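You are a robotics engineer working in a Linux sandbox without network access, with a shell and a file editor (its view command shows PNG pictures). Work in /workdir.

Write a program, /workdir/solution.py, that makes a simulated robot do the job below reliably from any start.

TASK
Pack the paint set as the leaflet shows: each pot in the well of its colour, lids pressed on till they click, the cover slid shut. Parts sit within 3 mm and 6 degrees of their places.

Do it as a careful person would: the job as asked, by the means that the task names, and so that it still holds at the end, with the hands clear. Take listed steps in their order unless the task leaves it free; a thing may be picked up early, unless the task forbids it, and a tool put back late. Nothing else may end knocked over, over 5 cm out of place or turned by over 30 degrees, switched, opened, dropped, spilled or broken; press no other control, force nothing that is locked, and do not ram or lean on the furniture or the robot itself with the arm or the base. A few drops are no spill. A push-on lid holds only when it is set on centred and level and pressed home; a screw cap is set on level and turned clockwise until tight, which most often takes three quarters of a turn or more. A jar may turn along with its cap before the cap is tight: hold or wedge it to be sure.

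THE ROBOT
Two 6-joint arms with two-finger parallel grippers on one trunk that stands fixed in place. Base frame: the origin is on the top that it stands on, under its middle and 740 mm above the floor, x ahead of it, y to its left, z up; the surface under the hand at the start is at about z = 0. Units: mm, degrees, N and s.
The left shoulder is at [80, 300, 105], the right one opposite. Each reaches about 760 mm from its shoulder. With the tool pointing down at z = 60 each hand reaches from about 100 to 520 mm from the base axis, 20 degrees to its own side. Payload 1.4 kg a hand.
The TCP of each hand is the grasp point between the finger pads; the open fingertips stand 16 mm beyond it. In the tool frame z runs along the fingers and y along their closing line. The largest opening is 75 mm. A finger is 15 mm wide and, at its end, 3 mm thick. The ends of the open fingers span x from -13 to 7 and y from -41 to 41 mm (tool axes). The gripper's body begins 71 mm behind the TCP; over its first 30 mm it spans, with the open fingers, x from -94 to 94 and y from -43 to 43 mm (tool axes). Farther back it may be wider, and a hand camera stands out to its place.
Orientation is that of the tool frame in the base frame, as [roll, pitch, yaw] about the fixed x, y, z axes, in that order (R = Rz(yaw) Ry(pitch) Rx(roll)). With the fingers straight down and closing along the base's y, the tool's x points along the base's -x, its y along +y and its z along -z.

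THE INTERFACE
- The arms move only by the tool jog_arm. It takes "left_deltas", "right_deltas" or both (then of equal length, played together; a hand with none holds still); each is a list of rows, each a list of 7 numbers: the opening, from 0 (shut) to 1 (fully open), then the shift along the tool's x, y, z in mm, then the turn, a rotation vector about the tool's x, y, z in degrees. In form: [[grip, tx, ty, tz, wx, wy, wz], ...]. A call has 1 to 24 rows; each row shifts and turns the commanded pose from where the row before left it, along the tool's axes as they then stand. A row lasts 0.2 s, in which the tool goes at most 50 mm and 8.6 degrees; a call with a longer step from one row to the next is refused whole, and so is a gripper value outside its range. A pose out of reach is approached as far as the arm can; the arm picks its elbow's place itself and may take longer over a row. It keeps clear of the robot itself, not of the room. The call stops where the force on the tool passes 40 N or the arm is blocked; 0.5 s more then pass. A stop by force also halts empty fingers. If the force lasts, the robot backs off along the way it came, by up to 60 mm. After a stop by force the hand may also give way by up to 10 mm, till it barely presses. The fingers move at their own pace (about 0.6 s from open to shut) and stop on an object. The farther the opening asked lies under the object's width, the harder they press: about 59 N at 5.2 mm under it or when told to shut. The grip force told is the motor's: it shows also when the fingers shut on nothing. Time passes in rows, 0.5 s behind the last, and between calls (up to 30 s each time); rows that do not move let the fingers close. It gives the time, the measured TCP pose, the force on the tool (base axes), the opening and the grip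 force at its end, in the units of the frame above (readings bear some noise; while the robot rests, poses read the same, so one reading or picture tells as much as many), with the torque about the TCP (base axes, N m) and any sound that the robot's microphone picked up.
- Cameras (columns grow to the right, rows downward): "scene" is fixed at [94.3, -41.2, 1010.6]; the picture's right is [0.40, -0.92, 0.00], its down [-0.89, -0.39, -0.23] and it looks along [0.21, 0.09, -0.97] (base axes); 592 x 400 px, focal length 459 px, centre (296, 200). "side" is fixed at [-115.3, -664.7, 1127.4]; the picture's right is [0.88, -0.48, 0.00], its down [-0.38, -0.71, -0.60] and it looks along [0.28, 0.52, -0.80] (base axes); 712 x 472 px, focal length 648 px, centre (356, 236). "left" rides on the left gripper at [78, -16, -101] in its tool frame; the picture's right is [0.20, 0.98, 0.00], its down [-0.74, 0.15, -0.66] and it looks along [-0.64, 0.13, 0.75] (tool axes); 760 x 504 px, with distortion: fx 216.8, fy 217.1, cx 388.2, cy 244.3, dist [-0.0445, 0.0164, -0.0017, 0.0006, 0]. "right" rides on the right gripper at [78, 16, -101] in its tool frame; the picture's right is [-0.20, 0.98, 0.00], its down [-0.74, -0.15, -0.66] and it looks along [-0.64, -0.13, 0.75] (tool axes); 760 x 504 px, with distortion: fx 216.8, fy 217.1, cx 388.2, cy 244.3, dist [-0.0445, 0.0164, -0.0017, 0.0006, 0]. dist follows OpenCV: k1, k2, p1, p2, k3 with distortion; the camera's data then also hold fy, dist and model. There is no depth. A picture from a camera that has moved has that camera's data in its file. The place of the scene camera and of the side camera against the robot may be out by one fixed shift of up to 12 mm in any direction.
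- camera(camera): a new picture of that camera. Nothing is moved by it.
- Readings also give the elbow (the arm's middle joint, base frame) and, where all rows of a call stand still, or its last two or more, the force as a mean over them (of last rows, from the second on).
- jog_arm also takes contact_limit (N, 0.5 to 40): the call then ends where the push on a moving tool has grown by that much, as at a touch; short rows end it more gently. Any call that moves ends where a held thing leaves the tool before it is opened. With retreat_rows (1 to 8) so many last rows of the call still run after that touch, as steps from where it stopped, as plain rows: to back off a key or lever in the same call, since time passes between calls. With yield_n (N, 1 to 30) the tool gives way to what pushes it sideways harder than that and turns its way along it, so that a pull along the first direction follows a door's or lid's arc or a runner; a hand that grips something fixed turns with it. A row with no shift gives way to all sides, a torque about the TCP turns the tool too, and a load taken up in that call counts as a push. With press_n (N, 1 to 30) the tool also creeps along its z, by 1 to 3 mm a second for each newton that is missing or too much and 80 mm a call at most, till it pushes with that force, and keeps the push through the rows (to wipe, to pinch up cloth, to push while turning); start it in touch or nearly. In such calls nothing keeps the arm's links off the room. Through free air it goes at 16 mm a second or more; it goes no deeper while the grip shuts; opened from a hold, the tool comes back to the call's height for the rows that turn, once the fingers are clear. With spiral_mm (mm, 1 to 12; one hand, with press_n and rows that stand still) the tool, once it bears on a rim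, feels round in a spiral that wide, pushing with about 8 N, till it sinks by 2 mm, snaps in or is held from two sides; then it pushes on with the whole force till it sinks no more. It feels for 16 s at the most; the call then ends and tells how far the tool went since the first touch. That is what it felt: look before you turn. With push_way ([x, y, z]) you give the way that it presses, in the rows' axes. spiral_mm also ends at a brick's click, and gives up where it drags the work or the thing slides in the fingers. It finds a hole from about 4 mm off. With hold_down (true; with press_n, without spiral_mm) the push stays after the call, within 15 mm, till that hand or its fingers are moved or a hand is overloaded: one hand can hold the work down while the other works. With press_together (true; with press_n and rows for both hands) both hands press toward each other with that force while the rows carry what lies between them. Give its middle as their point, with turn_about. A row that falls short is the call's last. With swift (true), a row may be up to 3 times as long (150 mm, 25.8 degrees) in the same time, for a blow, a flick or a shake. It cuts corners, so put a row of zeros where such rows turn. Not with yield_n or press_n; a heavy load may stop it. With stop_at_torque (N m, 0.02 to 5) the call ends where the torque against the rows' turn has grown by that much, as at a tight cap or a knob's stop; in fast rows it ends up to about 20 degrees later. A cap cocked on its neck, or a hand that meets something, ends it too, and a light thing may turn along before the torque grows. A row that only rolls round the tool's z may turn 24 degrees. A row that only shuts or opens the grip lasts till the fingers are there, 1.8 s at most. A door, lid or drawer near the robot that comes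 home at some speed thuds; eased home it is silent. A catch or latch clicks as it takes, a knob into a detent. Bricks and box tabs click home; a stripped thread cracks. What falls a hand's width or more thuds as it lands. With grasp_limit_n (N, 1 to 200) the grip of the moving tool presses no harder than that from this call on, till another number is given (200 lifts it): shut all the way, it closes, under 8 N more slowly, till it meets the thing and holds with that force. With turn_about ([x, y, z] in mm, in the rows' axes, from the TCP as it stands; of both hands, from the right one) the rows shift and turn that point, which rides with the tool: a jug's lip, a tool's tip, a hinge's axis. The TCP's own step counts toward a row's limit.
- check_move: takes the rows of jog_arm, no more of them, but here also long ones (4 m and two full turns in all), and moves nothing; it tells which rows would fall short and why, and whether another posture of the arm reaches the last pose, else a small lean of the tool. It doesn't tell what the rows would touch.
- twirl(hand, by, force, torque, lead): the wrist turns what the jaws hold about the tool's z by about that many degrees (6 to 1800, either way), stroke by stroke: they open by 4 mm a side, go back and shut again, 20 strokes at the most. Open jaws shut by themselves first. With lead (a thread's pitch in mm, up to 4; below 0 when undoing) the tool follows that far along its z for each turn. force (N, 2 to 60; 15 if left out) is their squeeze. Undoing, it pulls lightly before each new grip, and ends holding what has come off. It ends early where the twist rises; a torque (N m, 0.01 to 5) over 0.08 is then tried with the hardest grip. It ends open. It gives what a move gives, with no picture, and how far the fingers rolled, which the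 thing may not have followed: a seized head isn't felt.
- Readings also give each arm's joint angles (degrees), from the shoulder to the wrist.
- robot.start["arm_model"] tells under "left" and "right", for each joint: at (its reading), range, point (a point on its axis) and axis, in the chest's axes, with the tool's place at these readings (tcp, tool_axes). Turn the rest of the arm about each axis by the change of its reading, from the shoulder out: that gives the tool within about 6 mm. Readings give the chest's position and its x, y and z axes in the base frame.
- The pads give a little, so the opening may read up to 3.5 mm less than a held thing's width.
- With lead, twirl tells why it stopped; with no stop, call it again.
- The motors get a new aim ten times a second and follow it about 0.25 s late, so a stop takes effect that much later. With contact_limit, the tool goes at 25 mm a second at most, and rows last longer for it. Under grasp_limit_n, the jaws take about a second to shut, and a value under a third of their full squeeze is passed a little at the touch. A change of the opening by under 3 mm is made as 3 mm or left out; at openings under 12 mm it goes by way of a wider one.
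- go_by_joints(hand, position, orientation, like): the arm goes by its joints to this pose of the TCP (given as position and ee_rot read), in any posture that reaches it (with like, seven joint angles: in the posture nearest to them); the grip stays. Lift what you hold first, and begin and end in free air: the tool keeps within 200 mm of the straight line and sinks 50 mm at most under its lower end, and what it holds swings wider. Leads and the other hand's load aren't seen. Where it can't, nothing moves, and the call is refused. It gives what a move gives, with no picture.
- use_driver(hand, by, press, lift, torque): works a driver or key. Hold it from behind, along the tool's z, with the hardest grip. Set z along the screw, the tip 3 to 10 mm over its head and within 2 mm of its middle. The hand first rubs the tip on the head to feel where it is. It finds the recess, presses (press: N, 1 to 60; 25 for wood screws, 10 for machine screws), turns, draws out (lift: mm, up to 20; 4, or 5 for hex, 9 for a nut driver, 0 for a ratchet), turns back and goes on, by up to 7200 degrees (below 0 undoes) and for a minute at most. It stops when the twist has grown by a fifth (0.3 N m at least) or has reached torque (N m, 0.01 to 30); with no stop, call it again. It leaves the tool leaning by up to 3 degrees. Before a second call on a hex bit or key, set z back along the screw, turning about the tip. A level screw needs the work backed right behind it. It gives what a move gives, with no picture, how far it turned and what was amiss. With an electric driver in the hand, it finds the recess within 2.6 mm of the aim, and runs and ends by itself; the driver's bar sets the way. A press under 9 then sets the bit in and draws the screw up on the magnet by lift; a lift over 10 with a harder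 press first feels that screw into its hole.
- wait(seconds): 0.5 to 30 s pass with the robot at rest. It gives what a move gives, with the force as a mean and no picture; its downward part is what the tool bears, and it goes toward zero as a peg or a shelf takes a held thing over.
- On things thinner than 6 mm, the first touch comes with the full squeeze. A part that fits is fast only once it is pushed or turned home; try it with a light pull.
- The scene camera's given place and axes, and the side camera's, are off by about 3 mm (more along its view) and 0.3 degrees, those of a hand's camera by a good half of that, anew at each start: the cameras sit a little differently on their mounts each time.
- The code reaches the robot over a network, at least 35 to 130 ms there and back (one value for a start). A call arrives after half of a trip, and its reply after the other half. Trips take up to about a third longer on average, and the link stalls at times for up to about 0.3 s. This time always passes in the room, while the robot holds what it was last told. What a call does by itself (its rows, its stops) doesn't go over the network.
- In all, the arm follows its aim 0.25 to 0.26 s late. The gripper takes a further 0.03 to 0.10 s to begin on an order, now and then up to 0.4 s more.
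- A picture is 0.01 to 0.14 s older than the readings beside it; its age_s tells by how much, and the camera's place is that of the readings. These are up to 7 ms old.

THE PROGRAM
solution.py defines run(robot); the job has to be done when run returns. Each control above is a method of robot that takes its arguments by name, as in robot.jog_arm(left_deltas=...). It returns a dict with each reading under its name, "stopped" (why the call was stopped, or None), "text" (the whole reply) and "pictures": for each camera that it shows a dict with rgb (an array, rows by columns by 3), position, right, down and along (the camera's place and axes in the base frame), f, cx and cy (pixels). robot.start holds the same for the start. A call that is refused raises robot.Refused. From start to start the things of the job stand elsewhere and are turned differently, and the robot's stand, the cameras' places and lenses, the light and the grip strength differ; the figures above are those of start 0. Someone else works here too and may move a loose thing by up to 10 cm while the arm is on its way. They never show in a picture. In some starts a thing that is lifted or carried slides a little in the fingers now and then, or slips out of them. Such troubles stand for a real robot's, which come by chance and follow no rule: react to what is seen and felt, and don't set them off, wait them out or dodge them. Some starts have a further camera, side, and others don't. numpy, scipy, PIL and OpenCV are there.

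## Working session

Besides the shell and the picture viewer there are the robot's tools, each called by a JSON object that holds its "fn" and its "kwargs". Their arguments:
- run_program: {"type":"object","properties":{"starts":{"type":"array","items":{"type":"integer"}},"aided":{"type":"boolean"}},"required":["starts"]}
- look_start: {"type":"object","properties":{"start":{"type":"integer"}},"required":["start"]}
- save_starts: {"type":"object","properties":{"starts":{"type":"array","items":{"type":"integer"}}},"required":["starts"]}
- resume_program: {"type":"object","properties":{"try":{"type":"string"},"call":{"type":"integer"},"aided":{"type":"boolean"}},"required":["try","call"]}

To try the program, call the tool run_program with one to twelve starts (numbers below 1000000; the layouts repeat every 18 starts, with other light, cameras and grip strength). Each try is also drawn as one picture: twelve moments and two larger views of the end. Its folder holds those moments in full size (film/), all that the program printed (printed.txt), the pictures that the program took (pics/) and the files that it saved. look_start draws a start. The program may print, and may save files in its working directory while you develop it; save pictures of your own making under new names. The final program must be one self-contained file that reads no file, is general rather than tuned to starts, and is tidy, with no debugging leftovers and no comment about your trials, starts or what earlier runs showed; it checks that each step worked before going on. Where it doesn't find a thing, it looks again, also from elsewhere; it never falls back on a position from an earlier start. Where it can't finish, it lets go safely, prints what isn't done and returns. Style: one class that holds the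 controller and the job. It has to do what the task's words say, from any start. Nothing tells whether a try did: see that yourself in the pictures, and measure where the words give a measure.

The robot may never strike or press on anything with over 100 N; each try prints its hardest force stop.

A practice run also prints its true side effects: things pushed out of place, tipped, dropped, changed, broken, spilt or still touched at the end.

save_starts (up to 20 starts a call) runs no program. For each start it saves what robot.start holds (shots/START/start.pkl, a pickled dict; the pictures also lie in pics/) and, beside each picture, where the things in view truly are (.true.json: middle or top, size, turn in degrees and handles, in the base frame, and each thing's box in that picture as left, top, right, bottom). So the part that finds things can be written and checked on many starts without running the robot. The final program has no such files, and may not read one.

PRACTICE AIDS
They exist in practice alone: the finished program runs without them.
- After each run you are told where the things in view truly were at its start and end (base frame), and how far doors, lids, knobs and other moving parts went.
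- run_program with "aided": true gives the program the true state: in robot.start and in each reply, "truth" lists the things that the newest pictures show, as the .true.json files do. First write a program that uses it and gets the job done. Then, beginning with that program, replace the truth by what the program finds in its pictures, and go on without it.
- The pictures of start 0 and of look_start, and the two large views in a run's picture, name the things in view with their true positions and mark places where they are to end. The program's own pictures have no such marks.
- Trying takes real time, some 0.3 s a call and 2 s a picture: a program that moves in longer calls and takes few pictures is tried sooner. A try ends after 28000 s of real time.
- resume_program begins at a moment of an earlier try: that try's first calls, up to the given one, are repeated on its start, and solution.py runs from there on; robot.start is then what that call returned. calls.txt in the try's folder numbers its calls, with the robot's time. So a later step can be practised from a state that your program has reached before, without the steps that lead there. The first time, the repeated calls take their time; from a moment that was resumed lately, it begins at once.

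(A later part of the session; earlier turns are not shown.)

```bash
cd /workdir && cat src/p3_vision.py
```

```text
# ---------------------------------------------------------------- pictures

def camera_pose(picture):
    pose = at(*picture["position"])
    pose[:3, :3] = Rotation.from_matrix(np.column_stack([picture[k] for k in ("right", "down", "along")])).as_matrix()
    return pose


def view_of(picture, pose, hand=()):
    """A picture with its camera's pose and a colour label for each pixel; the solids in hand are masked out."""
    rgb = np.asarray(picture["rgb"], np.float32)
    shift = 0.0 if "dist" in picture else -0.5
    view = Record(pose=pose, eye=pose[:3, 3], rgb=cv2.GaussianBlur(rgb, (0, 0), 0.7), size=np.array(rgb.shape[1::-1]),
                  focal=np.array([picture["f"], picture.get("fy", picture["f"])]),
                  centre=np.array([picture["cx"], picture["cy"]]) + shift,
                  dist=np.array(picture.get("dist", np.zeros(5)), float))
    mask = np.zeros(rgb.shape[:2], np.uint8)
    for body in hand:
        cv2.fillConvexPoly(mask, cv2.convexHull(project(view, body.corners)[0].round().astype(np.int32)), 1)
    labels, view.light = colour_labels(view)
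    view.labels = np.where(cv2.dilate(mask, np.ones((5, 5))), UNSEEN, labels).astype(np.uint8)
    return view


def project(view, points):
    """Pixels of points in the base frame, and whether they lie in the picture."""
    local = (points - view.eye) @ view.pose[:3, :3]
    depth = np.maximum(local[..., 2], 1.0)
    x, y = np.clip(local[..., 0] / depth, -3, 3), np.clip(local[..., 1] / depth, -3, 3)
    k1, k2, p1, p2, k3 = view.dist
    r2 = x * x + y * y
    gain = 1 + r2 * (k1 + r2 * (k2 + r2 * k3))
    bent = x * gain + 2 * p1 * x * y + p2 * (r2 + 2 * x * x), y * gain + 2 * p2 * x * y + p1 * (r2 + 2 * y * y)
    pixels = np.stack(bent, -1) * view.focal + view.centre
    return pixels, (local[..., 2] > 10) & (r2 < 4.5) & ((pixels > 2) & (pixels < view.size - 3)).all(-1)


def colours_at(view, points):
    """Colour labels and brightness at points in the base frame."""
    pixels, inside = project(view, points)
    columns, rows = np.moveaxis(np.where(inside[..., None], pixels + 0.5, 0).astype(int), -1, 0)
    return np.where(inside, view.labels[rows, columns], UNSEEN), view.light[rows, columns]


def colour_labels(view):
    """Colour classes and brightness after a white balance on the grey table; white counts as table here."""
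    pixels, inside = project(view, grid(range(0, 480, 6), range(-600, 500, 6), [0]))
    samples = view.rgb[pixels[inside, 1].astype(int), pixels[inside, 0].astype(int)]
    samples = samples[(np.ptp(samples, axis=1) < 0.2 * samples.max(1)) & (samples.max(1) > 70)]
    grey = np.median(samples, 0) if len(samples) > 30 else np.full(3, 135.0)
    hue, sat, value = cv2.split(cv2.cvtColor(view.rgb / grey.astype(np.float32), cv2.COLOR_RGB2HSV))
    neutral = (sat < 0.2) | (sat * value < 0.07)
    bleached = (view.rgb[..., 0] > 238) & (sat < 0.31) & (hue < 100)  # overexposed wood turns yellowish
    rules = [(neutral & (value > 0.42), TABLE), (neutral, DARK),
             ((hue < 11) | (hue > 335), RED), ((hue < 26.5) & (sat > 0.52), ORANGE),
             ((hue < 26.5) & (value < 0.75), BROWN), ((hue < 42 - 8 * sat) | bleached, WOOD),
             (hue < 80, YELLOW), (hue < 150, GREEN), (hue < 195, OTHER), (hue < 245, BLUE), (hue < 310, PURPLE)]
    return np.select(*zip(*rules), OTHER), value


def swatches(shape, eye):
    """What colours a shape shows to an eye in its own frame: points, labels, and a table that scores what is seen."""
    random = np.random.default_rng(0)
    aims = [random.uniform(shape.low - (7, 7, 0), shape.high + (7, 7, 0), (260, 3))]
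    aims += [random.dirichlet(np.full(len(s.corners), 0.3), 14) @ s.corners
             for s in shape.solids if s.colour != shape.colour]
    aims += [random.uniform(shape.low, shape.high, (40, 3)) * keep + bound * (1 - keep) + out * (1 - keep)
             for keep in 1 - np.eye(3)[:2] for bound, out in ((shape.low, -4), (shape.high, 4))]
    rays = np.vstack(aims) - eye
    depths = entry_depths(eye, rays, shape.solids)
    hit = np.isfinite(depths.min(0))
    colours = np.array([s.colour for s in shape.solids] + [AROUND])
    labels = np.where(hit, colours[depths.argmin(0)], AROUND)
    points = eye + rays * np.where(hit, depths.min(0), 1.0)[:, None]
    scores = np.eye(AROUND + 1)
    scores[AROUND] = 0.6
    scores[AROUND, [TABLE, shape.colour]] = 1.0, 0.0
    scores[:, [DARK, UNSEEN]] = 0.45
    scores[[WOOD, ORANGE], [YELLOW, WOOD]] = 0.6, 0.6 * (shape.colour != ORANGE)  # what bright light makes of them
    return points[labels != OTHER], labels[labels != OTHER], scores


def colour_match(view, poses, points, labels, scores):
    """How well poses agree with the picture's colours, from 0 to 1; white is what outshines the table around."""
    seen, light = colours_at(view, apply(poses, points))
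    ground = (seen == TABLE) & (labels == AROUND)
    level = ((light * ground).sum(-1, keepdims=True) + 1) / (ground.sum(-1, keepdims=True) + 1)
    seen = np.where((seen == TABLE) & (light > 1.17 * level), WHITE, seen)
    weights = np.bincount(labels)[labels] ** -0.6
    return scores[labels, seen] @ weights / weights.sum()


def best_offset(score, spread, rounds, count):
    """Cross-entropy search for the offset with the highest score, starting from a normal spread about zero."""
    random, mean, cov = np.random.default_rng(0), np.zeros(len(spread)), spread
    for _ in range(rounds):
        trials = random.multivariate_normal(mean, cov, count, method="eigh")
        elite = trials[np.argsort(score(trials))[-count // 10:]]
        mean, cov = elite.mean(0), 0.8 * np.cov(elite.T) + 0.2 * cov
    return mean


def fit_colours(view, shape, pose, spread, blockers=()):
    """The pose near a given one that best matches the picture's colours, and its score."""
    for scale in (1.0, 0.15):
        points, labels, scores = swatches(shape, apply(inv(pose), [view.eye])[0])
        free = ~hidden(view.eye, apply(pose, points), blockers)
        if free.sum() < 20:
            return pose, 0.0
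        match = lambda poses: colour_match(view, poses, points[free], labels[free], scores)
        pose = pose @ motion(best_offset(lambda six: match(pose @ motion(six)), spread * scale, 6, 160))
    return pose, np.interp(free[labels != AROUND].mean(), (0, 0.95), (0.45, match(pose)))


def slip_along(view, shape, pose, blockers):
    """How far a rod lies along its x from a pose, by where its colour ends on its middle line; 0 if that is covered."""
    eye = apply(inv(pose), [view.eye])[0]
    rays = grid(np.arange(shape.low[0] - 24, shape.high[0], 0.25), [0], [shape.high[2] / 2]) - eye
    depths = entry_depths(eye, rays, shape.solids)
    expected = np.isfinite(depths[0]) & (depths.argmin(0) == 0)
    points = apply(pose, eye + rays * np.minimum(depths.min(0), 1)[:, None])
    seen, nearness = colours_at(view, points)[0], 1 / np.sum(rays ** 2, axis=1)
    covered = binary_dilation(hidden(view.eye, points, blockers), iterations=12)
    if covered[max(np.flatnonzero(expected)[[0, -1]], key=lambda end: nearness[end])]:
        return 0.0
    weights = ((seen != UNSEEN) & ~covered) * np.where(seen == DARK, 0.3, 1) * nearness
    steps = np.arange(-48, 49)
    wrong = [weights @ (np.roll(expected, step) != (seen == shape.colour)) for step in steps]
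    return 0.25 * steps[np.argmin(wrong + np.abs(steps) / 6e4)]


def find(view, shape, blockers, allowed):
    """The best few upright places on the table for a shape, as (score, pose); allowed filters points in the base frame."""
    size = shape.high - shape.low
    cell = np.clip(size[:2].mean() / 8, 5, 18)
    xs, ys = np.arange(-60, 640, cell), np.arange(-900, 620, cell)
    seeds = grid(xs, ys, [size[2] * 0.8])
    seen, light = colours_at(view, seeds)
    if shape.colour == WHITE:
        level = median_filter(light.reshape(len(xs), len(ys)), 11).ravel()
        seen = np.where((seen == TABLE) & (light > 1.15 * level), WHITE, seen)
    free = lambda points: allowed(points) & (clearance(points, blockers) > 1) & ~hidden(view.eye, points, blockers)
    seeds = seeds[seen == shape.colour]
    seeds = seeds[free(seeds)]
    if not len(seeds):
        return []
    seeds = seeds[::len(seeds) // 1200 + 1]
    poses = at(seeds[:, :1], seeds[:, 1:2], 0, np.arange(0, shape.period or 1, 12)).reshape(-1, 4, 4)
    points, labels, scores = swatches(shape, np.array([0, 0, 3000.0]))
    score = np.concatenate([colour_match(view, part, points[::2], labels[::2], scores)
                            for part in np.array_split(poses, len(poses) // 1500 + 1)])
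    found = []
    while len(found) < 4 and score.max() > 0.4:
        best = poses[score.argmax()]
        pose, value = fit_colours(view, shape, best, spread_of(cell, cell, 0, 0, 0, 7 * bool(shape.period)), blockers)
        found += [(value, pose)] * bool(free(raised(pose, size[2] * 0.8)[None, :3, 3])[0])
        score[(gap(poses, best) < 0.7 * size[:2].max()) & (np.abs(wrap(yaw_of(poses) - yaw_of(best))) < 40)] = 0
    return sorted(found, key=lambda entry: -entry[0])


def visible_edges(view, shape, pose, blockers):
    """Edge samples that the camera can see: points and stretches in the shape's frame."""
    eye = apply(inv(pose), [view.eye])[0]
    points, stretch, radius = shape.edges[:, :3], shape.edges[:, 3:6], shape.edges[:, 6:]
    along = stretch / np.linalg.norm(stretch, axis=1, keepdims=True)
    across = np.cross(along, eye - points)
    distance = np.linalg.norm(across, axis=1, keepdims=True) + 1e-9
    across, share = across / distance, np.clip(radius / distance, -1, 1)
    points = points + radius * (across * np.sqrt(1 - share ** 2) + np.cross(across, along) * share)
    placed = apply(pose, points)
    seen = ~hidden(eye, points, shape.solids) & ~hidden(view.eye, placed, blockers) & (colours_at(view, placed)[0] != UNSEEN)
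    seen &= distance[:, 0] > 0.25 * np.linalg.norm(eye - points, axis=1)
    return points[seen], stretch[seen]


def edge_profiles(view, pose, points, stretch, offsets):
    """For each edge sample: the colour contrast across it at pixel offsets, its rate with the pose, and its weight."""
    pixels = project(view, apply(pose, points))[0]
    tangent = (project(view, apply(pose, points + 0.1 * stretch))[0] - pixels) * 10
    length = np.linalg.norm(tangent, axis=1) + 1e-9
    tangent /= length[:, None]
    normal = tangent[:, ::-1] * (-1, 1)
    rates = ((project(view, apply(pose @ motion(np.eye(6) * 0.01), points))[0] - pixels) * normal).sum(-1).T / 0.01
    steps = np.concatenate([[offsets[0] - 0.5], offsets, [offsets[-1] + 0.5]])
    maps = [(pixels[:, None] + steps[:, None] * normal[:, None] + side * tangent[:, None]).astype(np.float32)
            for side in (-1.2, 0, 1.2)]
    colour = np.mean([cv2.remap(view.rgb, m, None, cv2.INTER_CUBIC, borderMode=cv2.BORDER_REPLICATE) for m in maps], 0)
    weights = np.minimum(length / 2.5, 1)
    return np.linalg.norm(colour[:, 2:] - colour[:, :-2], axis=2), rates, weights * min(1, 80 / weights.sum())


def snap_to_edges(view, shape, pose, prior, trust, blockers):
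    """Draws a pose onto the nearest edges in the picture, held back by the prior pose."""
    offsets = np.arange(-6, 7) / 2
    fit = Record(pose=prior, spread=inv(trust), count=0, share=0.0, score=-np.inf)
    for _ in range(3):
        points, stretch = visible_edges(view, shape, pose, blockers)
        if len(points) < 12:
            return fit
        contrast, rates, worth = edge_profiles(view, pose, points, stretch, offsets)
        left, middle, right = contrast[:, :-2], contrast[:, 1:-1], contrast[:, 2:]
        peaks = (middle >= left) & (middle > right) & (middle > 4)
        index = np.arange(len(points)), (peaks * np.minimum(middle, 25) * np.exp(-offsets[1:-1] ** 2 / 4)).argmax(1)
        a, b, c = left[index], middle[index], right[index]
        miss = offsets[1:-1][index[1]] + np.clip(0.25 * (a - c) / np.minimum(a - 2 * b + c, -1e-6), -0.5, 0.5)
        six, away = np.zeros(6), six_of(inv(prior) @ pose)
        for _ in range(5):
            weights = worth * peaks[index] * b / (b + 6) / (0.3 ** 2 + 0.5 * (miss - rates @ six) ** 2)
            normal = trust + rates.T @ (weights[:, None] * rates)
            six = np.linalg.solve(normal, rates.T @ (weights * miss) - trust @ away)
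        pose, miss = pose @ motion(six), miss - rates @ six
    score = 3 * worth @ (peaks[index] * b / (b + 12) * np.exp(-miss ** 2)) - 0.5 * (six + away) @ trust @ (six + away)
    share = np.average(peaks[index] & (np.abs(miss) < 0.8), weights=worth)
    return Record(pose=pose, spread=inv(normal), count=len(points), share=share, score=score)


def fit_edges(view, shape, prior, spread, blockers=(), start=None):
    """Pose of a shape from its edges, given a prior pose and its covariance in mm and degrees along the shape's axes.

    The result holds the pose, its covariance, the number of edge samples in sight and the share of them found.
    """
    trust = inv(spread + 1e-6 * np.eye(6))
    pose, roam = (prior, spread) if start is None else (start, inv(trust + np.diag([0.1, 0.1, 0.1, 0.3, 0.3, 0.3])))
    starts = [pose]
    points, stretch = visible_edges(view, shape, pose, blockers)
    if len(points) >= 12:
        contrast, rates, worth = edge_profiles(view, pose, points, stretch, np.arange(-32, 33) / 2)
        strength = cv2.GaussianBlur(contrast / (contrast + 12), (0, 0), 1.0, sigmaY=0.01)
        rows, away = np.arange(len(points)), six_of(inv(prior) @ pose)

        def score(six):
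            columns = np.clip(six @ rates.T * 2 + 32.5, 0, 64).astype(int)
            return 3 * strength[rows, columns] @ worth - 0.5 * ((six + away) @ trust * (six + away)).sum(1)

        starts += [pose @ motion(best_offset(score, roam * scale, 10, 600)) for scale in (1.0, 0.3)]
    return max((snap_to_edges(view, shape, pose, prior, trust, blockers) for pose in starts), key=lambda fit: fit.score)
```

```bash
cd /workdir && sed -n 1,340p src/p4_robot.py
```

```text
# ---------------------------------------------------------------- the things of the job

FRICTION = np.array([0.25, 0.8, 0.65, 0.5, 0.45, 0.5])  # degrees by which each joint trails its command
STIFFNESS = np.array([80, 80, 80, 10, 10, 10])  # N m with which each joint resists a radian
USUAL_OFFSETS, OFFSET_SPREAD = np.array([0, -0.75, 0.4, 0, 0, 0]), np.array([0.5, 0.4, 0.5, 3.0, 3.0, 3.0])
FULL_WIDTH = 75.0
CRUISE = 66.0  # height of a load's underside on its way
SLIDE = 168.0  # how far out of its home the cover is laid on the case
PALM = box((-62, 12), (-62, 62), (-95, -55), DARK)
FOOT = box((-37, 37), (-101, 101), (0, 58), OTHER)  # the room that an arm's foot claims; one can see through most of it
RIGHTED = at(15) @ turn(1, -66) @ at(15.7)  # a fallen pot that is let go in this pose drops onto its foot
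TIGHT = 0.25  # merit of a plan below which a better one is sought
LEANS = (-32, -24, -16, -8, 0, 6, 12, 18, 24, 30, 38)
LOOKOUTS = ((90, 90, 0), (15, 15, 0), (15, 15, 100), (15, 15, -100), (90, -70, 0), (-70, 90, 0),
            (90, 90, 100), (90, 90, -100), (130, 130, 0), (-30, -30, 0))  # swings of the two arms, and their roll
DETOURS = [(height, dip, swing) for swing in (0, 20, 45) for height, dip in (
    (0, 0), (15, 0), (0, 50), (25, 50), (0, 120), (25, 120), (50, 0), (50, 200), (0, 300), (90, 300), (90, 0))]
SMALL = ("pot", "lid", "brush")
SURE = {"rack": 0.8, "case": 0.7, "cover": 0.85, "brush": 0.86, "pot": 0.72, "lid": 0.89, "divider": 0.8}


def thing_of(name, kind, shape, grips, squeeze, ways=(), asides=(0,)):
    """A grip is a point, a heading and a width. A way is a row of poses in the case that ends at the thing's home.

    A thing in a tight spot may be taken with the hand aside, so that one closing finger draws it over.
    """
    x, y, z, heading, width, aside, lean = np.reshape([(*g, a, n) for g in grips for a in asides for n in LEANS], (-1, 7)).T
    return Record(name=name, kind=kind, shape=shape, holds=hold_at(x, y, z, heading, lean), widths=width,
                  asides=at(0, aside), openings=width + np.maximum(22, 2 * np.abs(aside) + 7), squeeze=squeeze,
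                  liking=(1 - np.abs(lean - 8) / 120) * (1 - np.abs(aside) / 36), ways=np.array(ways),
                  pose=None, holder=None, seat=None, fallen=False, otherwise=None)


def pot_of(name, colour, ways):
    """A pot has a second model for when it has fallen on its side."""
    pot = thing_of(name, "pot", pot_shape(colour), [(0, 0, 23, 0, 30)], 30, ways)
    pot.otherwise = thing_of(name, "pot", laid(pot.shape, 15, 15.7), [(0, 0, 15, 0, 30), (0, 0, 15, 180, 30)], 30, ways)
    pot.otherwise.fallen = True
    return pot


def turn_over(pot):
    """Swaps a pot's two models."""
    vars(pot).update(vars(pot.otherwise), pose=pot.pose, otherwise=Record(**vars(pot)))


def divider_of(name, shape, x, y, yaws, grips, twist):
    """A divider passes the lips of the case askew and is turned straight below them."""
    ways = [at(x, y, [CRUISE, 37, 37, FLOOR], yaw + side * twist * np.array([1, 1, 0, 0]))
            for yaw in yaws for side in (1, -1)]
    return thing_of(name, "divider", shape, grips, 200, ways)


def paint_set():
    """The parts in the leaflet's order."""
    long = divider_shape(87.6, [(x, 3.6) for x in SLOT_X], WOOD)
    short = divider_shape(57.55, [(BRUSH_Y, 7.5)], ORANGE)
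    yaws = (0, 180, 15, -15, 165, 195)
    parts = [divider_of("long divider", long, 0, SLOT_Y, (0, 180), [(-12, 0, 17, 0, 4), (12, 0, 17, 180, 4)], 14)]
    parts += [divider_of(f"short divider {k + 1}", short, x, 0, (90,), [(4, 0, 17, 0, 4), (8, 0, 17, 180, 4)], 20)
              for k, x in enumerate(SLOT_X)]
    parts += [pot_of(f"{name} pot", colour, [at(x, WELL_Y, [CRUISE, 16, WELL_FLOOR], yaw) for yaw in yaws])
              for x, (name, colour) in zip(WELL_X, PAINTS.items())]
    grips = [(x + shift, 0, 8, heading, 12) for x in (-21.5, 21.5) for shift, heading in ((1.5, 0), (0, 180))]
    parts += [thing_of("brush", "brush", brush_shape(), grips, 30, [at(0, BRUSH_Y, [CRUISE, 36, 23])])]
    parts[-1].liking *= np.repeat((1, 1, 0.7, 0.85), len(LEANS))  # by how well the camera sees an end of the handle
    parts += [thing_of(f"lid of the {name} pot", "lid", lid_shape(), [(0, 0, 8.5, 0, 32)], 40,
                       [at(x, WELL_Y, [CRUISE, 38, WELL_FLOOR + 25], yaw) @ turn(1, [0, tilt, 0])
                        for yaw in yaws for tilt in (15, -15)], (0, 18, -18))
              for x, name in zip(WELL_X, PAINTS)]
    parts += [thing_of("cover", "cover", cover_shape(), [(0, 0, 13, 90, 12), (0, 0, 13, -90, 12)], 200,
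                       [at(2 + np.array([SLIDE, SLIDE, -12, -5, 0]), 0, [CRUISE, SHELF, SHELF + 3, SHELF + 35, SHELF])])]
    return parts


def stances(thing, pose):
    """The poses of a thing that look the same as the given one."""
    return pose @ turn(2, np.arange(0, 360, thing.shape.period or 15))


def is_steep(tool):
    """Whether a hand that grips at the table leans little enough to stay clear of it."""
    return tool[..., 2, 2] < -0.72


def hover(tool, height):
    """Tool poses drawn back from a grip: a little straight up, and then along the fingers."""
    return raised(tool, 12) @ at(z=(height - 12) / tool[..., 2, 2])


# ---------------------------------------------------------------- the job

class Packer:
    """Controller of the two arms and the packing job."""

    def __init__(self, robot):
        self.robot, self.reply, self.clicked = robot, robot.start, False
        self.arms = [Record(name=name, side=side, links=arm_links(robot.start, name), command=read_pose(robot.start, name),
                            lens=inv(read_pose(robot.start, name)) @ camera_pose(robot.start["pictures"][name]),
                            offsets=USUAL_OFFSETS, shift=np.zeros(3), trim=np.zeros(3), drift=1.0,
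                            width=FULL_WIDTH, load=None, calibrated=False)
                     for side, name in enumerate(("left", "right"))]
        self.working, self.lost = None, True
        self.parts = paint_set()
        walls = [(0, side * 61.5, 41, heading, 7) for side in (-1, 1) for heading in (0, 180)]
        self.case = thing_of("case", "case", case_shape(), walls + [(-91.5, 0, 41, h, 7) for h in (-90, 90)], 200)
        self.rack = thing_of("rack", "rack", rack_shape(), [], 0)
        for k, divider in enumerate(self.parts[:4]):
            divider.holder, divider.seat = self.rack, at(0, -35 * k, 3)
        self.stand, self.bench = stand_solids([arm.links.base for arm in self.arms]), []
        self.feet = [moved(at(*arm.links.base), [FOOT])[0] for arm in self.arms]
        self.scene_shift, self.sightings, self.failures, self.empty_places = np.eye(4), [], [], []

    # ------------------------------------------------------------ moving

    def angles(self, arm):
        """Joint angles as the motors read them, with the links' sag."""
        read = joint_angles(arm.links, read_pose(self.reply, arm.name))
        return read + sag(read)

    def tool(self, arm):
        """Where the tool truly is."""
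        return at(*arm.shift) @ tool_pose(arm.links, self.angles(arm) + arm.offsets)

    def angles_for(self, arm, tools):
        return joint_angles(arm.links, at(*-arm.shift) @ tools) - arm.offsets

    def opening(self, arm):
        return self.reply[arm.name + "_grip_width"]

    def jog(self, arm, steps, **options):
        rows = [[arm.width / FULL_WIDTH, *map(float, step)] for step in steps]
        self.reply = self.robot.jog_arm(**{arm.name + "_deltas": rows}, **options)
        self.clicked |= any(word in str(self.reply.get("heard")) for word in ("snap", "click"))

    def set_fingers(self, arm, width, **options):
        arm.width = width
        self.jog(arm, [np.zeros(6)], **options)

    def settle(self, arm):
        """Gives an arm in free air its own place as an absolute command, from which later steps count."""
        arm.command, arm.trim = read_pose(self.reply, arm.name), np.zeros(3)
        self.reply = self.robot.go_by_joints(
            hand=arm.name, position=arm.command[:3, 3].tolist(), like=self.reply[arm.name + "_joint angles"],
            orientation=Rotation.from_matrix(arm.command[:3, :3]).as_euler("xyz", degrees=True).tolist())

    def drive(self, arm, path):
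        """Commands a row of joint angles."""
        path, steps = np.asarray(path), []
        for pose in tool_pose(arm.links, path - sag(path)):
            step = six_of(inv(arm.command) @ pose)
            count = int(max(np.linalg.norm(step[:3]) / 48, np.linalg.norm(step[3:]) / 8.3)) + 1
            marks = motion(np.outer(np.arange(count + 1) / count, step))
            steps += list(six_of(inv(marks[:-1]) @ marks[1:]))
            arm.command = pose
        for first in range(0, len(steps), 24):
            self.jog(arm, steps[first:first + 24])
            if self.reply["stopped"] or "out of reach" in self.reply["text"]:
                arm.command = read_pose(self.reply, arm.name)
                raise RuntimeError(f"the {arm.name} arm stopped short ({self.reply['stopped'] or 'out of reach'})")

    def follow(self, arm, poses, touching=False):
        """Takes the tool through poses, leading each joint by its friction; misses in free air trim later moves."""
        path = self.angles_for(arm, at(*arm.trim) @ np.asarray(poses))
        within = room(arm.links, path) > -2
        if not within[len(path) // 3:].all():
            raise RuntimeError(f"a place is out of the {arm.name} arm's reach")
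        path = path[within]
        steps = np.diff(np.vstack([self.angles(arm), path]), axis=0)
        arm.drift = min(1.0, arm.drift + np.abs(steps.sum(0)).max() / 30)
        self.drive(arm, path + FRICTION * np.clip(steps / 0.02, -1, 1))
        miss = (poses[-1] - self.tool(arm))[:3, 3]
        if not touching:
            if np.linalg.norm(miss) > 18:
                raise RuntimeError(f"something holds the {arm.name} arm back")
            arm.trim = np.clip(arm.trim + 0.4 * np.clip(miss, -4, 4), -5, 5)

    def glide(self, arm, *goals, pace=15.0, touching=False):
        """Goes straight from one tool pose to the next, about pace mm a row."""
        start, poses = self.tool(arm), []
        for goal in goals:
            step = six_of(inv(start) @ goal)
            count = int(max(np.linalg.norm(step[:3]) / pace, np.linalg.norm(step[3:]) / (0.35 * pace))) + 2
            poses += list(start @ motion(np.outer(np.sin(np.arange(1, count + 1) / count * np.pi / 2), step)))
            start = goal
        self.follow(arm, poses, touching)

    def route(self, arm, goal):
        """Tool poses on a way to a goal that clears everything on the table."""
        start, solids = self.tool(arm), self.obstacles()
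        centres, radii = hand_balls(arm.links, self.opening(arm) if arm.load else arm.width)
        if arm.load:
            points = apply(arm.in_hand, arm.load.shape.edges[::6, :3])
            centres, radii = np.vstack([centres, points]), np.append(radii, np.full(len(points), 2.0))
        best = (-6, None)
        for detour in DETOURS:
            poses = arc(arm.links, start, goal, np.linspace(0, 1, 41), *detour)
            angles = self.angles_for(arm, poses)
            margins = [(clearance(apply(poses, centres), solids, 60) - radii).min(1),
                       np.nan_to_num(body_gap(arm.links, angles)), 3 * room(arm.links, angles)]
            value = min(margin.min() - min(12, margin[0] - 1, margin[-1] - 1) for margin in margins)
            best = max(best, (value, poses), key=lambda entry: entry[0])
            if value >= 0:
                break
        if best[1] is None:
            raise RuntimeError(f"the {arm.name} arm finds no free way")
        return best[1]

    def travel(self, arm, goal):
        poses, arm.drift = self.route(arm, goal), 1.0
        steps = six_of(inv(poses[:-1]) @ poses[1:])
        length, angle = np.linalg.norm(steps.reshape(-1, 2, 3), axis=2).sum(0)
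        count = int(max(length / 26, angle / 5.2)) + 2
        marks = (1 - np.cos(np.arange(1, count + 1) / count * np.pi)) / 2 * len(steps)
        whole = np.minimum(marks.astype(int), len(steps) - 1)
        self.follow(arm, poses[whole] @ motion(steps[whole] * (marks - whole)[:, None]))

    def park(self, arm, outward=90, roll=0):
        """Draws an arm in and up, and then swings it to its own side; a roll turns its camera sideways."""
        side = np.sign(arm.links.base[1])
        for swivel, turned in ((max(-70, side * bearing(arm.links, self.tool(arm))), 0), (outward, roll)):
            goal = at(*arm.links.base, 0, side * swivel) @ hold_at(190, 0, 185, 0, 18) @ turn(2, side * turned)
            if np.linalg.norm(six_of(inv(self.tool(arm)) @ goal)) > 25:
                self.travel(arm, goal)

    def engage(self, arm):
        """Makes an arm the one that works; the other one waits at its own side, with its elbow out of the way."""
        other = self.arms[1 - arm.side]
        if self.working is not arm:
            self.park(other)
            self.travel(other, at(*other.links.base, 0, 90 * np.sign(other.links.base[1])) @ hold_at(350, 0, 260, 0, 38))
        self.working = arm
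        if not arm.calibrated:
            self.calibrate(arm)

    # ------------------------------------------------------------ what stands where

    def place_of(self, thing):
        if thing.holder:
            return None if thing.holder.pose is None else thing.holder.pose @ thing.seat
        return thing.pose

    def shape(self, thing):
        """A thing's shape with all that it holds."""
        return joined(thing.shape, [(part.shape, part.seat) for part in self.parts if part.holder is thing])

    def standing(self, *ignored):
        """The things that are known to stand on the table or in one another."""
        ignored = [thing for thing in [*ignored, *(arm.load for arm in self.arms)] if thing]
        return [t for t in [self.case, self.rack] + self.parts if self.place_of(t) is not None
                and not any(other is t or other is t.holder for other in ignored)]

    def obstacles(self, *ignored):
        things = [solid for t in self.standing(*ignored) for solid in moved(self.place_of(t), t.shape.solids)]
        return self.stand + self.feet + self.bench + things

    def taken_room(self, *ignored):
        """Blocks within which no further thing can stand."""
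        return self.stand + self.bench + [block_of(t.shape, t.pose) for t in self.standing(*ignored) if not t.holder]

    # ------------------------------------------------------------ looking

    def look(self, arm):
        picture = self.robot.camera(camera=arm.name)["pictures"][arm.name]
        tool = self.tool(arm)
        view = view_of(picture, tool @ arm.lens, moved(tool, finger_shape(self.opening(arm)).solids + [PALM]))
        view.tool, view.arm, view.angles, view.range = tool, arm, self.angles(arm), 420
        view.hiding = moved(tool @ arm.in_hand, arm.load.shape.solids) if arm.load else []
        view.drift, arm.drift = arm.drift, 0.2
        return view

    def look_from_above(self):
        picture = self.robot.camera(camera="scene")["pictures"]["scene"]
        view = view_of(picture, self.scene_shift @ camera_pose(picture))
        view.range = np.inf
        view.hiding = [solid for arm in self.arms for solid in arm_solids(joint_frames(arm.links, self.angles(arm)))]
        return view

    def locate(self, views, thing, least):
        """Takes a thing's place from the first picture that shows it surely, or else from the best one."""
        shape, blockers, best = self.shape(thing), self.taken_room(thing), (least, None)
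        last_resort = least < SURE[thing.kind]
        shunned = self.empty_places * last_resort
        if thing.kind == "lid":  # cameras disagree on where a lid is, and in a glare a pot's top looks white too
            shunned += [t.pose for t in self.standing(thing) if not t.shape.period and not t.holder]
        blockers += [moved(pose, [drum(44, 0, 9, OTHER)])[0] for pose in shunned]
        for view in views:
            near = lambda points: np.linalg.norm(points - view.eye, axis=1) < view.range + 140 * last_resort
            for score, pose in find(view, shape, blockers + view.hiding, near):
                if view.range < np.inf and not shape.period:
                    score = 0.08 + (score + fit_edges(view, shape, pose, spread_of(4, 4, 6, 2, 2, 0), blockers).share) / 2
                best = max(best, (score, pose), key=lambda entry: entry[0])
            if best[0] > SURE[thing.kind]:
                if thing.kind in ("rack", "case", "cover"):
                    best = 1, fit_edges(view, shape, best[1], spread_of(3, 3, 3, 0.2, 0.2, 2), view.hiding).pose
                break
        thing.pose = None if best[1] is None else levelled(best[1])
        return best[1] is not None

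    def furnish(self, view):
        """Places the fixtures by the rack, and finds the leaflet that leans somewhere behind it."""
        shape, spread = leaflet_shape(), spread_of(12, 16, 4, 0.3, 0.5, 2)
        fits = [fit_edges(view, shape, self.rack.pose @ at(x, y), spread, view.hiding)
                for x, y in grid(range(190, 291, 25), range(-350, -130, 35))]
        leaflet = levelled(max(fits, key=lambda fit: fit.score).pose) @ at(-4)
        self.bench = moved(self.rack.pose, bench_solids()) + moved(leaflet, shape.solids)

    def survey(self):
        """Finds the things on the table, with the arms swung aside in turn; their cameras fill in what stays hidden."""
        loose = sorted((part for part in self.parts if not part.holder), key=lambda part: part.kind != "cover")
        missing = [self.rack] * (self.rack.pose is None) + [self.case] + loose
        overviews, close_views = [], []
        for *swings, roll in LOOKOUTS:
            for arm in sorted(self.arms, key=lambda arm: -swings[arm.side]):
                self.park(arm, swings[arm.side], roll)
            if not overviews:
                for thing in missing:
                    thing.pose = None
            overviews.append(self.look_from_above())
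            for fresh in ([], self.arms):
                close_views += [self.look(arm) for arm in fresh if missing]
                while missing and self.locate(overviews + close_views, missing[0], SURE[missing[0].kind]):
                    if missing.pop(0) is self.rack:
                        self.furnish(overviews[0])
            if not missing:
                break
        for thing in missing:
            if self.locate(overviews + close_views, thing, 0.62) and thing is self.rack:
                self.furnish(overviews[0])
        for arm in self.arms:
            self.park(arm)
        self.working = None

    def spot(self, view, thing, error, least=0.55):
        """Measures a thing that stands within about error mm of where it is believed, and tells if it is there."""
        shape, prior, slant = self.shape(thing), thing.pose, 0.7 * view.drift if view.arm.calibrated else 3.0
        spread = spread_of(error, error, min(error, 6 * slant), slant, slant, 0.3 * error * bool(shape.period))
        if thing.kind in SMALL:
```

```bash
cd /workdir && sed -n 340,700p src/p4_robot.py
```

```text
        if thing.kind in SMALL:
            prior, spread[2, 2] = levelled(prior, prior[2, 3]), (3 * view.drift) ** 2
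        blockers = view.hiding + [solid for solid in self.obstacles(thing) if solid.colour != OTHER]
        starts = [None] + ([fit_colours(view, shape, prior, spread, blockers)[0]] if error > 4 else [])
        fit = max((fit_edges(view, shape, prior, spread, blockers, start) for start in starts), key=lambda f: f.score)
        if thing.kind == "brush":
            start = fit.pose @ at(slip_along(view, shape, fit.pose, blockers))
            fit = max(fit, fit_edges(view, shape, prior, spread, blockers, start), key=lambda f: f.score)
        if thing is self.case:
            clear = fit.count > 120 and fit.share > 0.65
        else:
            clear = fit.share > np.interp(fit.count, (15, 35), (0.95, max(least, 0.67 * (thing.kind == "pot"))))
        if not clear:
            return False
        thing.pose = fit.pose
        if thing.kind in ("case", "cover", "rack") and np.trace(fit.spread[3:, 3:]) < 0.1:
            self.sightings.append(Record(arm=view.arm, thing=thing.name, angles=view.angles, seen=inv(view.tool) @ fit.pose))
        return True

    def seek(self, view, thing, error):
        """Measures a thing, and searches round its place if it has been moved."""
        return self.spot(view, thing, error) or self.search(view, thing)

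    def search(self, view, thing):
        before, blockers = thing.pose, view.hiding + self.taken_room(thing)
        near = lambda points: np.linalg.norm(points[:, :2] - before[:2, 3], axis=1) < 140
        for score, thing.pose in find(view, self.shape(thing), blockers, near):
            if score > 0.6 and self.spot(view, thing, 8, 0.73):
                return True
        thing.pose = before
        return False

    def measure(self, view, thing, error):
        """Measures a thing that has to be in the picture, and tells how many mm its ends lie from where they were."""
        before = thing.pose
        if not self.seek(view, thing, error):
            if thing.otherwise:
                turn_over(thing)
                if self.search(view, thing):
                    return np.inf
                turn_over(thing)
            self.lost = True
            self.empty_places.append(before)
            raise RuntimeError(f"the {thing.name} is not where it was")
        ends = [thing.shape.low, thing.shape.high]
        after = min(stances(thing, thing.pose), key=lambda pose: abs(wrap(yaw_of(pose) - yaw_of(before))))
        return np.linalg.norm((apply(after, ends) - apply(before, ends))[:, :2], axis=1).max()

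    def calibrate_camera(self, arm):
        """Finds where the hand's camera truly sits from how it sees the fingers."""
        pose, spread = np.eye(4), spread_of(1.6, 1.6, 2.0, 0.05, 0.05, 0.05)
        for width in (50.0, FULL_WIDTH):
            self.set_fingers(arm, width)
            picture = self.robot.camera(camera=arm.name)["pictures"][arm.name]
            view = view_of(picture, inv(read_pose(self.reply, arm.name)) @ camera_pose(picture))
            fit = fit_edges(view, finger_shape(self.opening(arm)), pose, spread)
            pose, spread = fit.pose, fit.spread
        arm.lens = inv(pose) @ view.pose

    def calibrate_joints(self, arm):
        """Finds the joints' offsets from an arm's sightings: things stand level on the table and seldom move.

        However far off its joints are, the arm has been set up to read the tool's place nearly right at its start.
        """
        sightings = [s for s in self.sightings if s.arm is arm]
        angles, seen = np.array([s.angles for s in sightings]), np.array([s.seen for s in sightings])
        start = joint_angles(arm.links, read_pose(self.robot.start, arm.name))

        def placed(errors):
            arm.offsets = USUAL_OFFSETS + errors[:6] * OFFSET_SPREAD
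            usual, found = tool_pose(arm.links, start + [USUAL_OFFSETS, arm.offsets])[:, :3, 3]
            arm.shift = usual - found + (0, 0, 3 * errors[6])
            return at(*arm.shift) @ tool_pose(arm.links, angles + arm.offsets) @ seen

        def misfit(errors):
            poses = placed(errors)
            steps = six_of(inv(poses[:-1]) @ poses[1:])[:, [0, 1, 5]] / (1.5, 1.5, 0.35)
            level = np.column_stack([poses[:, 2, 3], np.degrees(poses[:, :2, 2]) / 0.3])
            return np.concatenate([steps.ravel(), level.ravel(), errors])

        errors = np.zeros(7)
        for loss in ("soft_l1", "cauchy"):
            errors = least_squares(misfit, errors, loss=loss, f_scale=1.5).x
        self.case.pose = levelled(placed(errors)[-1])

    def calibrate(self, arm):
        """Looks at the case from several postures to learn how the arm's readings are off."""
        self.calibrate_camera(arm)
        for short, heading, lean, height in ((230, 0, 30, 150), (110, 45, 15, 130), (20, 85, 10, 115), (0, 0, 30, 130),
                                             (20, -85, 10, 115), (110, -45, 15, 130), (70, 0, 0, 115)):
            distance = np.linalg.norm(self.case.pose[:2, 3] - arm.links.base)
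            goals = at(*arm.links.base, 0, bearing(arm.links, self.case.pose)) @ hold_at(
                np.clip(distance - short, 150, 350 + 3 * lean) + np.array([0, 30, -30, 60, -60]), 0, height, heading, lean)
            easy = self.ease(arm, goals[:, None], FULL_WIDTH + 30, self.obstacles()) > 0.2
            if easy.any():
                self.travel(arm, goals[easy][0])
                self.case.pose = levelled(self.case.pose)
                self.seek(self.look(arm), self.case, 14)
        if sum(s.arm is arm for s in self.sightings) < 3:
            self.lost = True
            raise RuntimeError(f"the {arm.name} hand's camera does not find the case")
        self.calibrate_joints(arm)
        arm.calibrated = True

    def align_overview(self):
        """Shifts the fixed camera and all that it has found so that it sees the case where the hand does."""
        self.park(self.working)
        by_hand = self.case.pose
        if self.locate([self.look_from_above()], self.case, SURE["case"]) and gap(self.case.pose, by_hand) < 35:
            self.scene_shift = at(*(by_hand - self.case.pose)[:2, 3])
            self.bench = moved(self.scene_shift, self.bench)
            for thing in self.standing():
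                thing.pose = None if thing.holder else self.scene_shift @ thing.pose
        else:
            self.case.pose = by_hand

    # ------------------------------------------------------------ planning

    def ease(self, arm, tools, widths, solids):
        """How easily an arm goes through rows of tool poses among solids: 1 is at ease, 0.1 tight and 0 impossible."""
        grade = lambda margin, *marks: np.interp(margin, marks, (0, 0.01, 0.1, 1))
        angles = self.angles_for(arm, tools)
        ease = grade(room(arm.links, angles).min(-1), 0, 2, 5, 20)
        fit = ease > 0
        if fit.any():
            centres, radii = hand_balls(arm.links, np.broadcast_to(widths, fit.shape)[fit, None])
            free = (clearance(apply(tools[fit], centres), solids, 55) - radii - 0.08 * radii * (radii > 15)).min((1, 2))
            apart = body_gap(arm.links, angles[fit]).min(1)
            ease[fit] = np.min([ease[fit], grade(free, -7, -4, 0.5, 4.5), grade(apart, -6, 0, 5, 18)], 0)
        return ease

    def merits(self, arm, thing, tools, loads, widths, solids, wanted=7.0):
        """Ease of handling a thing, for each way and hold; at the poses in loads the thing itself needs room."""
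        merits = self.ease(arm, tools, widths, solids)
        fit = merits > 0
        if fit.any():
            free = clearance(apply(loads[fit], thing.shape.edges[::6, :3]), solids, 15).min((1, 2))
            merits[fit] = np.minimum(merits[fit], np.clip(1 + (free - wanted) / 5, 0, 1))
        return merits

    def table_merits(self, thing, pose):
        """Merits of taking a thing from a pose or leaving it there, for each arm, stance and hold."""
        grips = stances(thing, pose)[:, None] @ thing.holds @ thing.asides
        tools, solids = np.stack([hover(grips, CRUISE), hover(grips, 44), grips], 2), self.obstacles(thing, thing.holder)
        loads = tools[:, :, :2] @ inv(thing.holds)[:, None]
        wanted = clearance(apply(pose, thing.shape.edges[::6, :3]), solids, 7.0).min()
        merits = np.array([self.merits(arm, thing, tools, loads, thing.openings, solids, wanted)
                           * (1 - np.abs(wrap(yaw_of(grips @ DOWN) - bearing(arm.links, pose))) / 900) for arm in self.arms])
        merits *= is_steep(grips)
        eyes = np.array([hover(grips, 12) @ arm.lens for arm in self.arms])[merits > 0, :3, 3]
        merits[merits > 0] *= 0.4 ** sum(hidden(pose[:3, 3] + (0, 0, z), eyes, solids) for z in (7, -6))
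        return merits

    def case_merits(self, part, pose, solids, holds):
        """Merits of bringing a part home in the case at a pose, for each arm, way and hold."""
        tools = levelled(pose) @ part.ways[:, None] @ holds[:, None]
        loads = tools[:, :, :1] @ inv(holds)[:, None]
        merits = np.array([self.merits(arm, part, tools, loads, part.widths[0] + 7, solids) for arm in self.arms])
        free = clearance(apply(levelled(pose) @ part.ways, part.shape.edges[::6, :3]), self.feet, 20).min((1, 2))
        return np.minimum(merits, np.clip((free[:, None] - 6) / 14, 0, 1))

    def best_plan(self, thing, takes, puts):
        """Chooses the arm and the hold from their merits at both ends, and shuns those that have failed."""
        values = np.minimum(takes.max(1), puts.max(1)) * thing.liking
        for arm, row in zip(self.arms, values):
            row *= 1 if arm is self.working else 0.9
            for failed in self.failures:
                if failed.arm is arm and failed.thing is thing:
                    row *= np.interp(np.abs(np.arange(len(row)) - failed.hold), (0, 2), (0.6, 1))
        side, hold = np.unravel_index(values.argmax(), values.shape)
        return Record(thing=thing, value=values.max(), arm=self.arms[side], hold=hold, goal=None,
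                      stance=takes[side, :, hold].argmax(), way=puts[side, :, hold].argmax())

    def free_places(self, thing, centre, movable=()):
        """Poses on the table with room for a thing: first those near centre, with few of the movable things in the way."""
        step = 25 if thing is self.case else 35
        poses = at(*grid(range(60, 500, step), range(-750, 450, step), [0], range(0, thing.shape.period or 1, 15)).T)
        crowded = lambda blocks: clearance(apply(poses, footprint(thing.shape)), blocks, 25).min(1) < 18
        poses = poses[~crowded(self.taken_room(thing, *movable))]
        cost = gap(poses, centre) + np.abs(wrap(yaw_of(poses) - yaw_of(centre))) * (thing is self.case)
        return poses[np.argsort(cost + sum(150 * crowded([block_of(t.shape, t.pose)]) for t in movable))]

    def plan_shift(self, thing, places, use):
        """A plan to set a thing down at one of some places; use rates a place, and may stop at a given lower bound."""
        takes = self.table_merits(thing, levelled(thing.pose))
        best, most = self.best_plan(thing, takes, 0 * takes), self.best_plan(thing, takes, takes).value
        for pose in places:
            if best.value >= 0.85 * min(0.75, most):
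                break
            plan = self.best_plan(thing, takes, self.table_merits(thing, pose))
            if plan.value > best.value:
                plan.value, plan.goal = min(plan.value, use(pose, best.value)), stances(thing, pose)[plan.way]
                best = max(best, plan, key=lambda entry: entry.value)
        return best

    def plan_righting(self, pot):
        """A plan to stand a fallen pot up, or else to lay it so that this can be done."""
        places, suited = self.free_places(pot, pot.pose)[:600], is_steep(RIGHTED @ pot.holds)
        rate = lambda pose, _: self.table_merits(pot, pose)[..., suited].max()
        now = rate(levelled(pot.pose), 0)
        relay = self.plan_shift(pot, places, rate) if now < TIGHT else None
        return relay if relay and relay.value > 1.5 * now else self.plan_shift(pot, places @ RIGHTED, lambda pose, _: 1.0)

    def plan_part(self, part):
        """A plan to bring a part home, or else to a place from where that can be done."""
        if part.fallen:
            return self.plan_righting(part)
        puts = self.case_merits(part, self.case.pose, self.obstacles(part), part.holds)
        direct = lambda pose: self.best_plan(part, self.table_merits(part, pose), puts)
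        plan = direct(levelled(self.place_of(part), part.seat[2, 3] if part.holder else 0))
        if plan.value < TIGHT and part.kind != "divider" and puts.max() > 1.5 * plan.value:
            relay = self.plan_shift(part, self.free_places(part, (part.pose + self.case.pose) / 2)[:1000], lambda pose, _: direct(pose).value)
            return relay if relay.value > 1.5 * plan.value else plan
        return plan

    def access(self, part, thing, pose):
        """How well a part can be taken with another thing at a pose, as a share of how well it can without."""
        stood, values = thing.pose, []
        for thing.pose in (pose, None):
            values.append(self.table_merits(part, self.place_of(part)).max() + 1e-3)
        thing.pose = stood
        return min(1.0, values[0] / values[1])

    def plan_room(self, part, value):
        """If a small neighbour keeps the hands from a part: a plan to move it away that beats a value."""
        for thing in self.standing(part):
            if thing.kind in SMALL and not thing.holder and self.access(part, thing, thing.pose) < 0.4:
                plan = self.plan_shift(thing, self.free_places(thing, thing.pose)[:300],
                                       lambda pose, _: self.access(part, thing, pose))
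                if plan.value > 1.5 * value:
                    return plan
        return None

    def plan_case(self, parts):
        """If some of the parts cannot be brought home: a plan to move the case, or a thing that is in its way."""
        loose = [part for part in self.standing() if not part.holder and part.kind not in ("case", "rack")]
        fixed, order = self.obstacles(self.case, *loose), list(parts)
        takes = {part.name: self.table_merits(part, self.place_of(part)) for part in parts if part.holder}

        def use(pose, bound):
            least, solids = 1.0, fixed + moved(pose, self.case.shape.solids)
            for part in order:
                puts = self.case_merits(part, pose, solids, part.holds)
                least = min(least, self.best_plan(part, takes.get(part.name, puts), puts).value)
                if least <= bound:
                    order.sort(key=lambda other: other is not part)
                    return least
            return min(least, self.access(parts[0], self.case, pose))

        now = use(levelled(self.case.pose), 0.0)
        if now >= TIGHT:
            return None
        movable = [part for part in loose if part.kind in SMALL]
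        plan = self.plan_shift(self.case, self.free_places(self.case, self.case.pose, movable)[:1000], use)
        if plan.value <= 1.5 * now:
            return None
        apart = lambda t, pose: clearance(apply(plan.goal, footprint(self.case.shape)), [block_of(t.shape, pose)]).min()
        for thing in movable:
            if apart(thing, thing.pose) < 17:
                return self.plan_shift(thing, self.free_places(thing, thing.pose), lambda pose, _: apart(thing, pose) > 35)
        return plan

    # ------------------------------------------------------------ handling

    def pick(self, plan):
        """Takes a thing up; gives False if it turns out to stand elsewhere than the plan supposed."""
        arm, thing = plan.arm, plan.thing
        hold, measured = thing.holds[plan.hold] @ thing.asides[plan.hold], thing.holder or thing
        if thing.holder:
            thing.seat = stances(thing, thing.seat)[plan.stance]
        else:
            thing.pose = stances(thing, levelled(thing.pose))[plan.stance]
        arm.width, heading = thing.openings[plan.hold], yaw_of(self.place_of(thing))
        self.travel(arm, hover(self.place_of(thing) @ hold, CRUISE))
        if self.measure(self.look(arm), measured, 10) > 16:
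            return False
        if not thing.holder:
            thing.pose = min(stances(thing, thing.pose), key=lambda pose: abs(wrap(yaw_of(pose) - heading)))
        self.glide(arm, hover(self.place_of(thing) @ hold, 12))
        before = self.place_of(thing)
        if not self.seek(self.look(arm), measured, 2.5):
            raise RuntimeError(f"the {thing.name} cannot be seen between the fingers")
        if gap(self.place_of(thing), before) > 7:
            self.glide(arm, hover(self.tool(arm), CRUISE - 12))
            return False
        self.glide(arm, self.place_of(thing) @ hold, pace=6, touching=True)
        offset = inv(self.tool(arm)) @ self.place_of(thing) @ hold
        self.set_fingers(arm, 0, grasp_limit_n=thing.squeeze)
        arm.load, arm.hold, thing.holder, thing.pose = thing, plan.hold, None, self.place_of(thing)
        arm.in_hand = arm.taken = arm.slid = motion(six_of(offset) * (1, 0, 1, 0, 1, 0)) @ inv(thing.holds[plan.hold])
        self.check_hold(arm)
        self.glide(arm, hover(self.tool(arm), 12), hover(self.tool(arm), CRUISE), pace=18)
        self.check_hold(arm)
        self.watch_load(self.look(arm))
        if np.array_equal(arm.slid, arm.taken):
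            arm.taken = arm.slid = arm.in_hand
        return True

    def holds(self, arm):
        return bool(arm.load) and -4 < self.opening(arm) - arm.load.widths[arm.hold] < 3 and self.opening(arm) > 1.5

    def check_hold(self, arm):
        if not self.holds(arm):
            raise RuntimeError(f"the {arm.load.name} is not in the fingers")

    def watch_load(self, view, blockers=()):
        """Measures how the load sits in the fingers: as it was taken, unless it clearly has slid or slides anew."""
        arm, shape, fits = view.arm, self.shape(view.arm.load), []

        def fit_at(seat, shift=0.6, swing=0.25):
            spread = spread_at(seat, spread_of(shift, 0.4, shift, 0.3, swing, 0.25))
            return fit_edges(view, shape, view.tool @ seat, spread, blockers)

        if arm.load.kind == "brush":  # few of its edges tell how it lies lengthwise
            slip = at(slip_along(view, shape, view.tool @ arm.slid, blockers))
            if fit_at(arm.slid @ slip).score > fit_at(arm.slid).score + 2:
                arm.taken, arm.slid = arm.taken @ slip, arm.slid @ slip
        for seat, shift, swing, doubt in ((arm.taken, 0.6, 0.25, 0), (arm.slid, 0.6, 0.25, 8),
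                                          (arm.slid, 3, 4, 21), (arm.slid, 6, 12, 30)):
            fit = fit_at(seat, shift, swing)
            fits.append((max(fit.score, 0) - doubt, inv(view.tool) @ fit.pose, shift > 1))
        _, arm.in_hand, anew = max(fits, key=lambda entry: entry[0])
        if anew:
            arm.slid = arm.in_hand

    def watch(self, arm, error=3):
        """Measures the case and the load in one picture, and tells how far the case lay from where it was believed."""
        self.check_hold(arm)
        view = self.look(arm)
        shift = self.measure(view, self.case, error)
        self.watch_load(view, moved(self.case.pose, self.shape(self.case).solids))
        return shift

    def aim(self, arm, place):
        """The tool pose that has the load at a pose in the case."""
        return self.case.pose @ place @ inv(arm.in_hand)

    def miss(self, arm, place):
        """How the load stands against a pose in the case, in mm and degrees."""
        return six_of(inv(self.aim(arm, place) @ arm.in_hand) @ self.tool(arm) @ arm.in_hand)

    def bring(self, arm, *places, pace=15.0):
        """Moves the load through poses in the case, in free air, and looks."""
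        self.glide(arm, *self.aim(arm, np.array(places)), pace=pace)
        return self.watch(arm)

    def push(self, arm, *places, pace=4.0):
        """Aims the load at poses in the case; the soft arm turns what it cannot go into a light push."""
        self.glide(arm, *self.aim(arm, np.array(places)), pace=pace, touching=True)

    def press(self, arm, place, newtons):
        """Presses the load straight down at a pose in the case, leading each joint by the torque that it has to give."""
        angles = self.angles_for(arm, at(*arm.trim) @ self.aim(arm, place))
        heights = (tool_pose(arm.links, angles + np.eye(7, 6, -1) * 0.01) @ arm.in_hand)[:, 2, 3] / 1000
        lead = np.degrees(newtons * (heights[0] - heights[1:]) / np.radians(0.01) / STIFFNESS)
        lead += np.clip(lead, -FRICTION, FRICTION)
        self.drive(arm, [angles + 0.85 * lead, angles + lead])

    def wiggle(self, arm, place, along, across, twist):
        phase, size = np.arange(1, 25) * np.pi / 3, np.interp(np.arange(24), (0, 8, 14, 23), (0.3, 1, 1, 0))
        ways = at(along * size * np.cos(phase), across * size * np.sin(phase), 0, twist * size * np.sin(1.25 * phase + 1))
```

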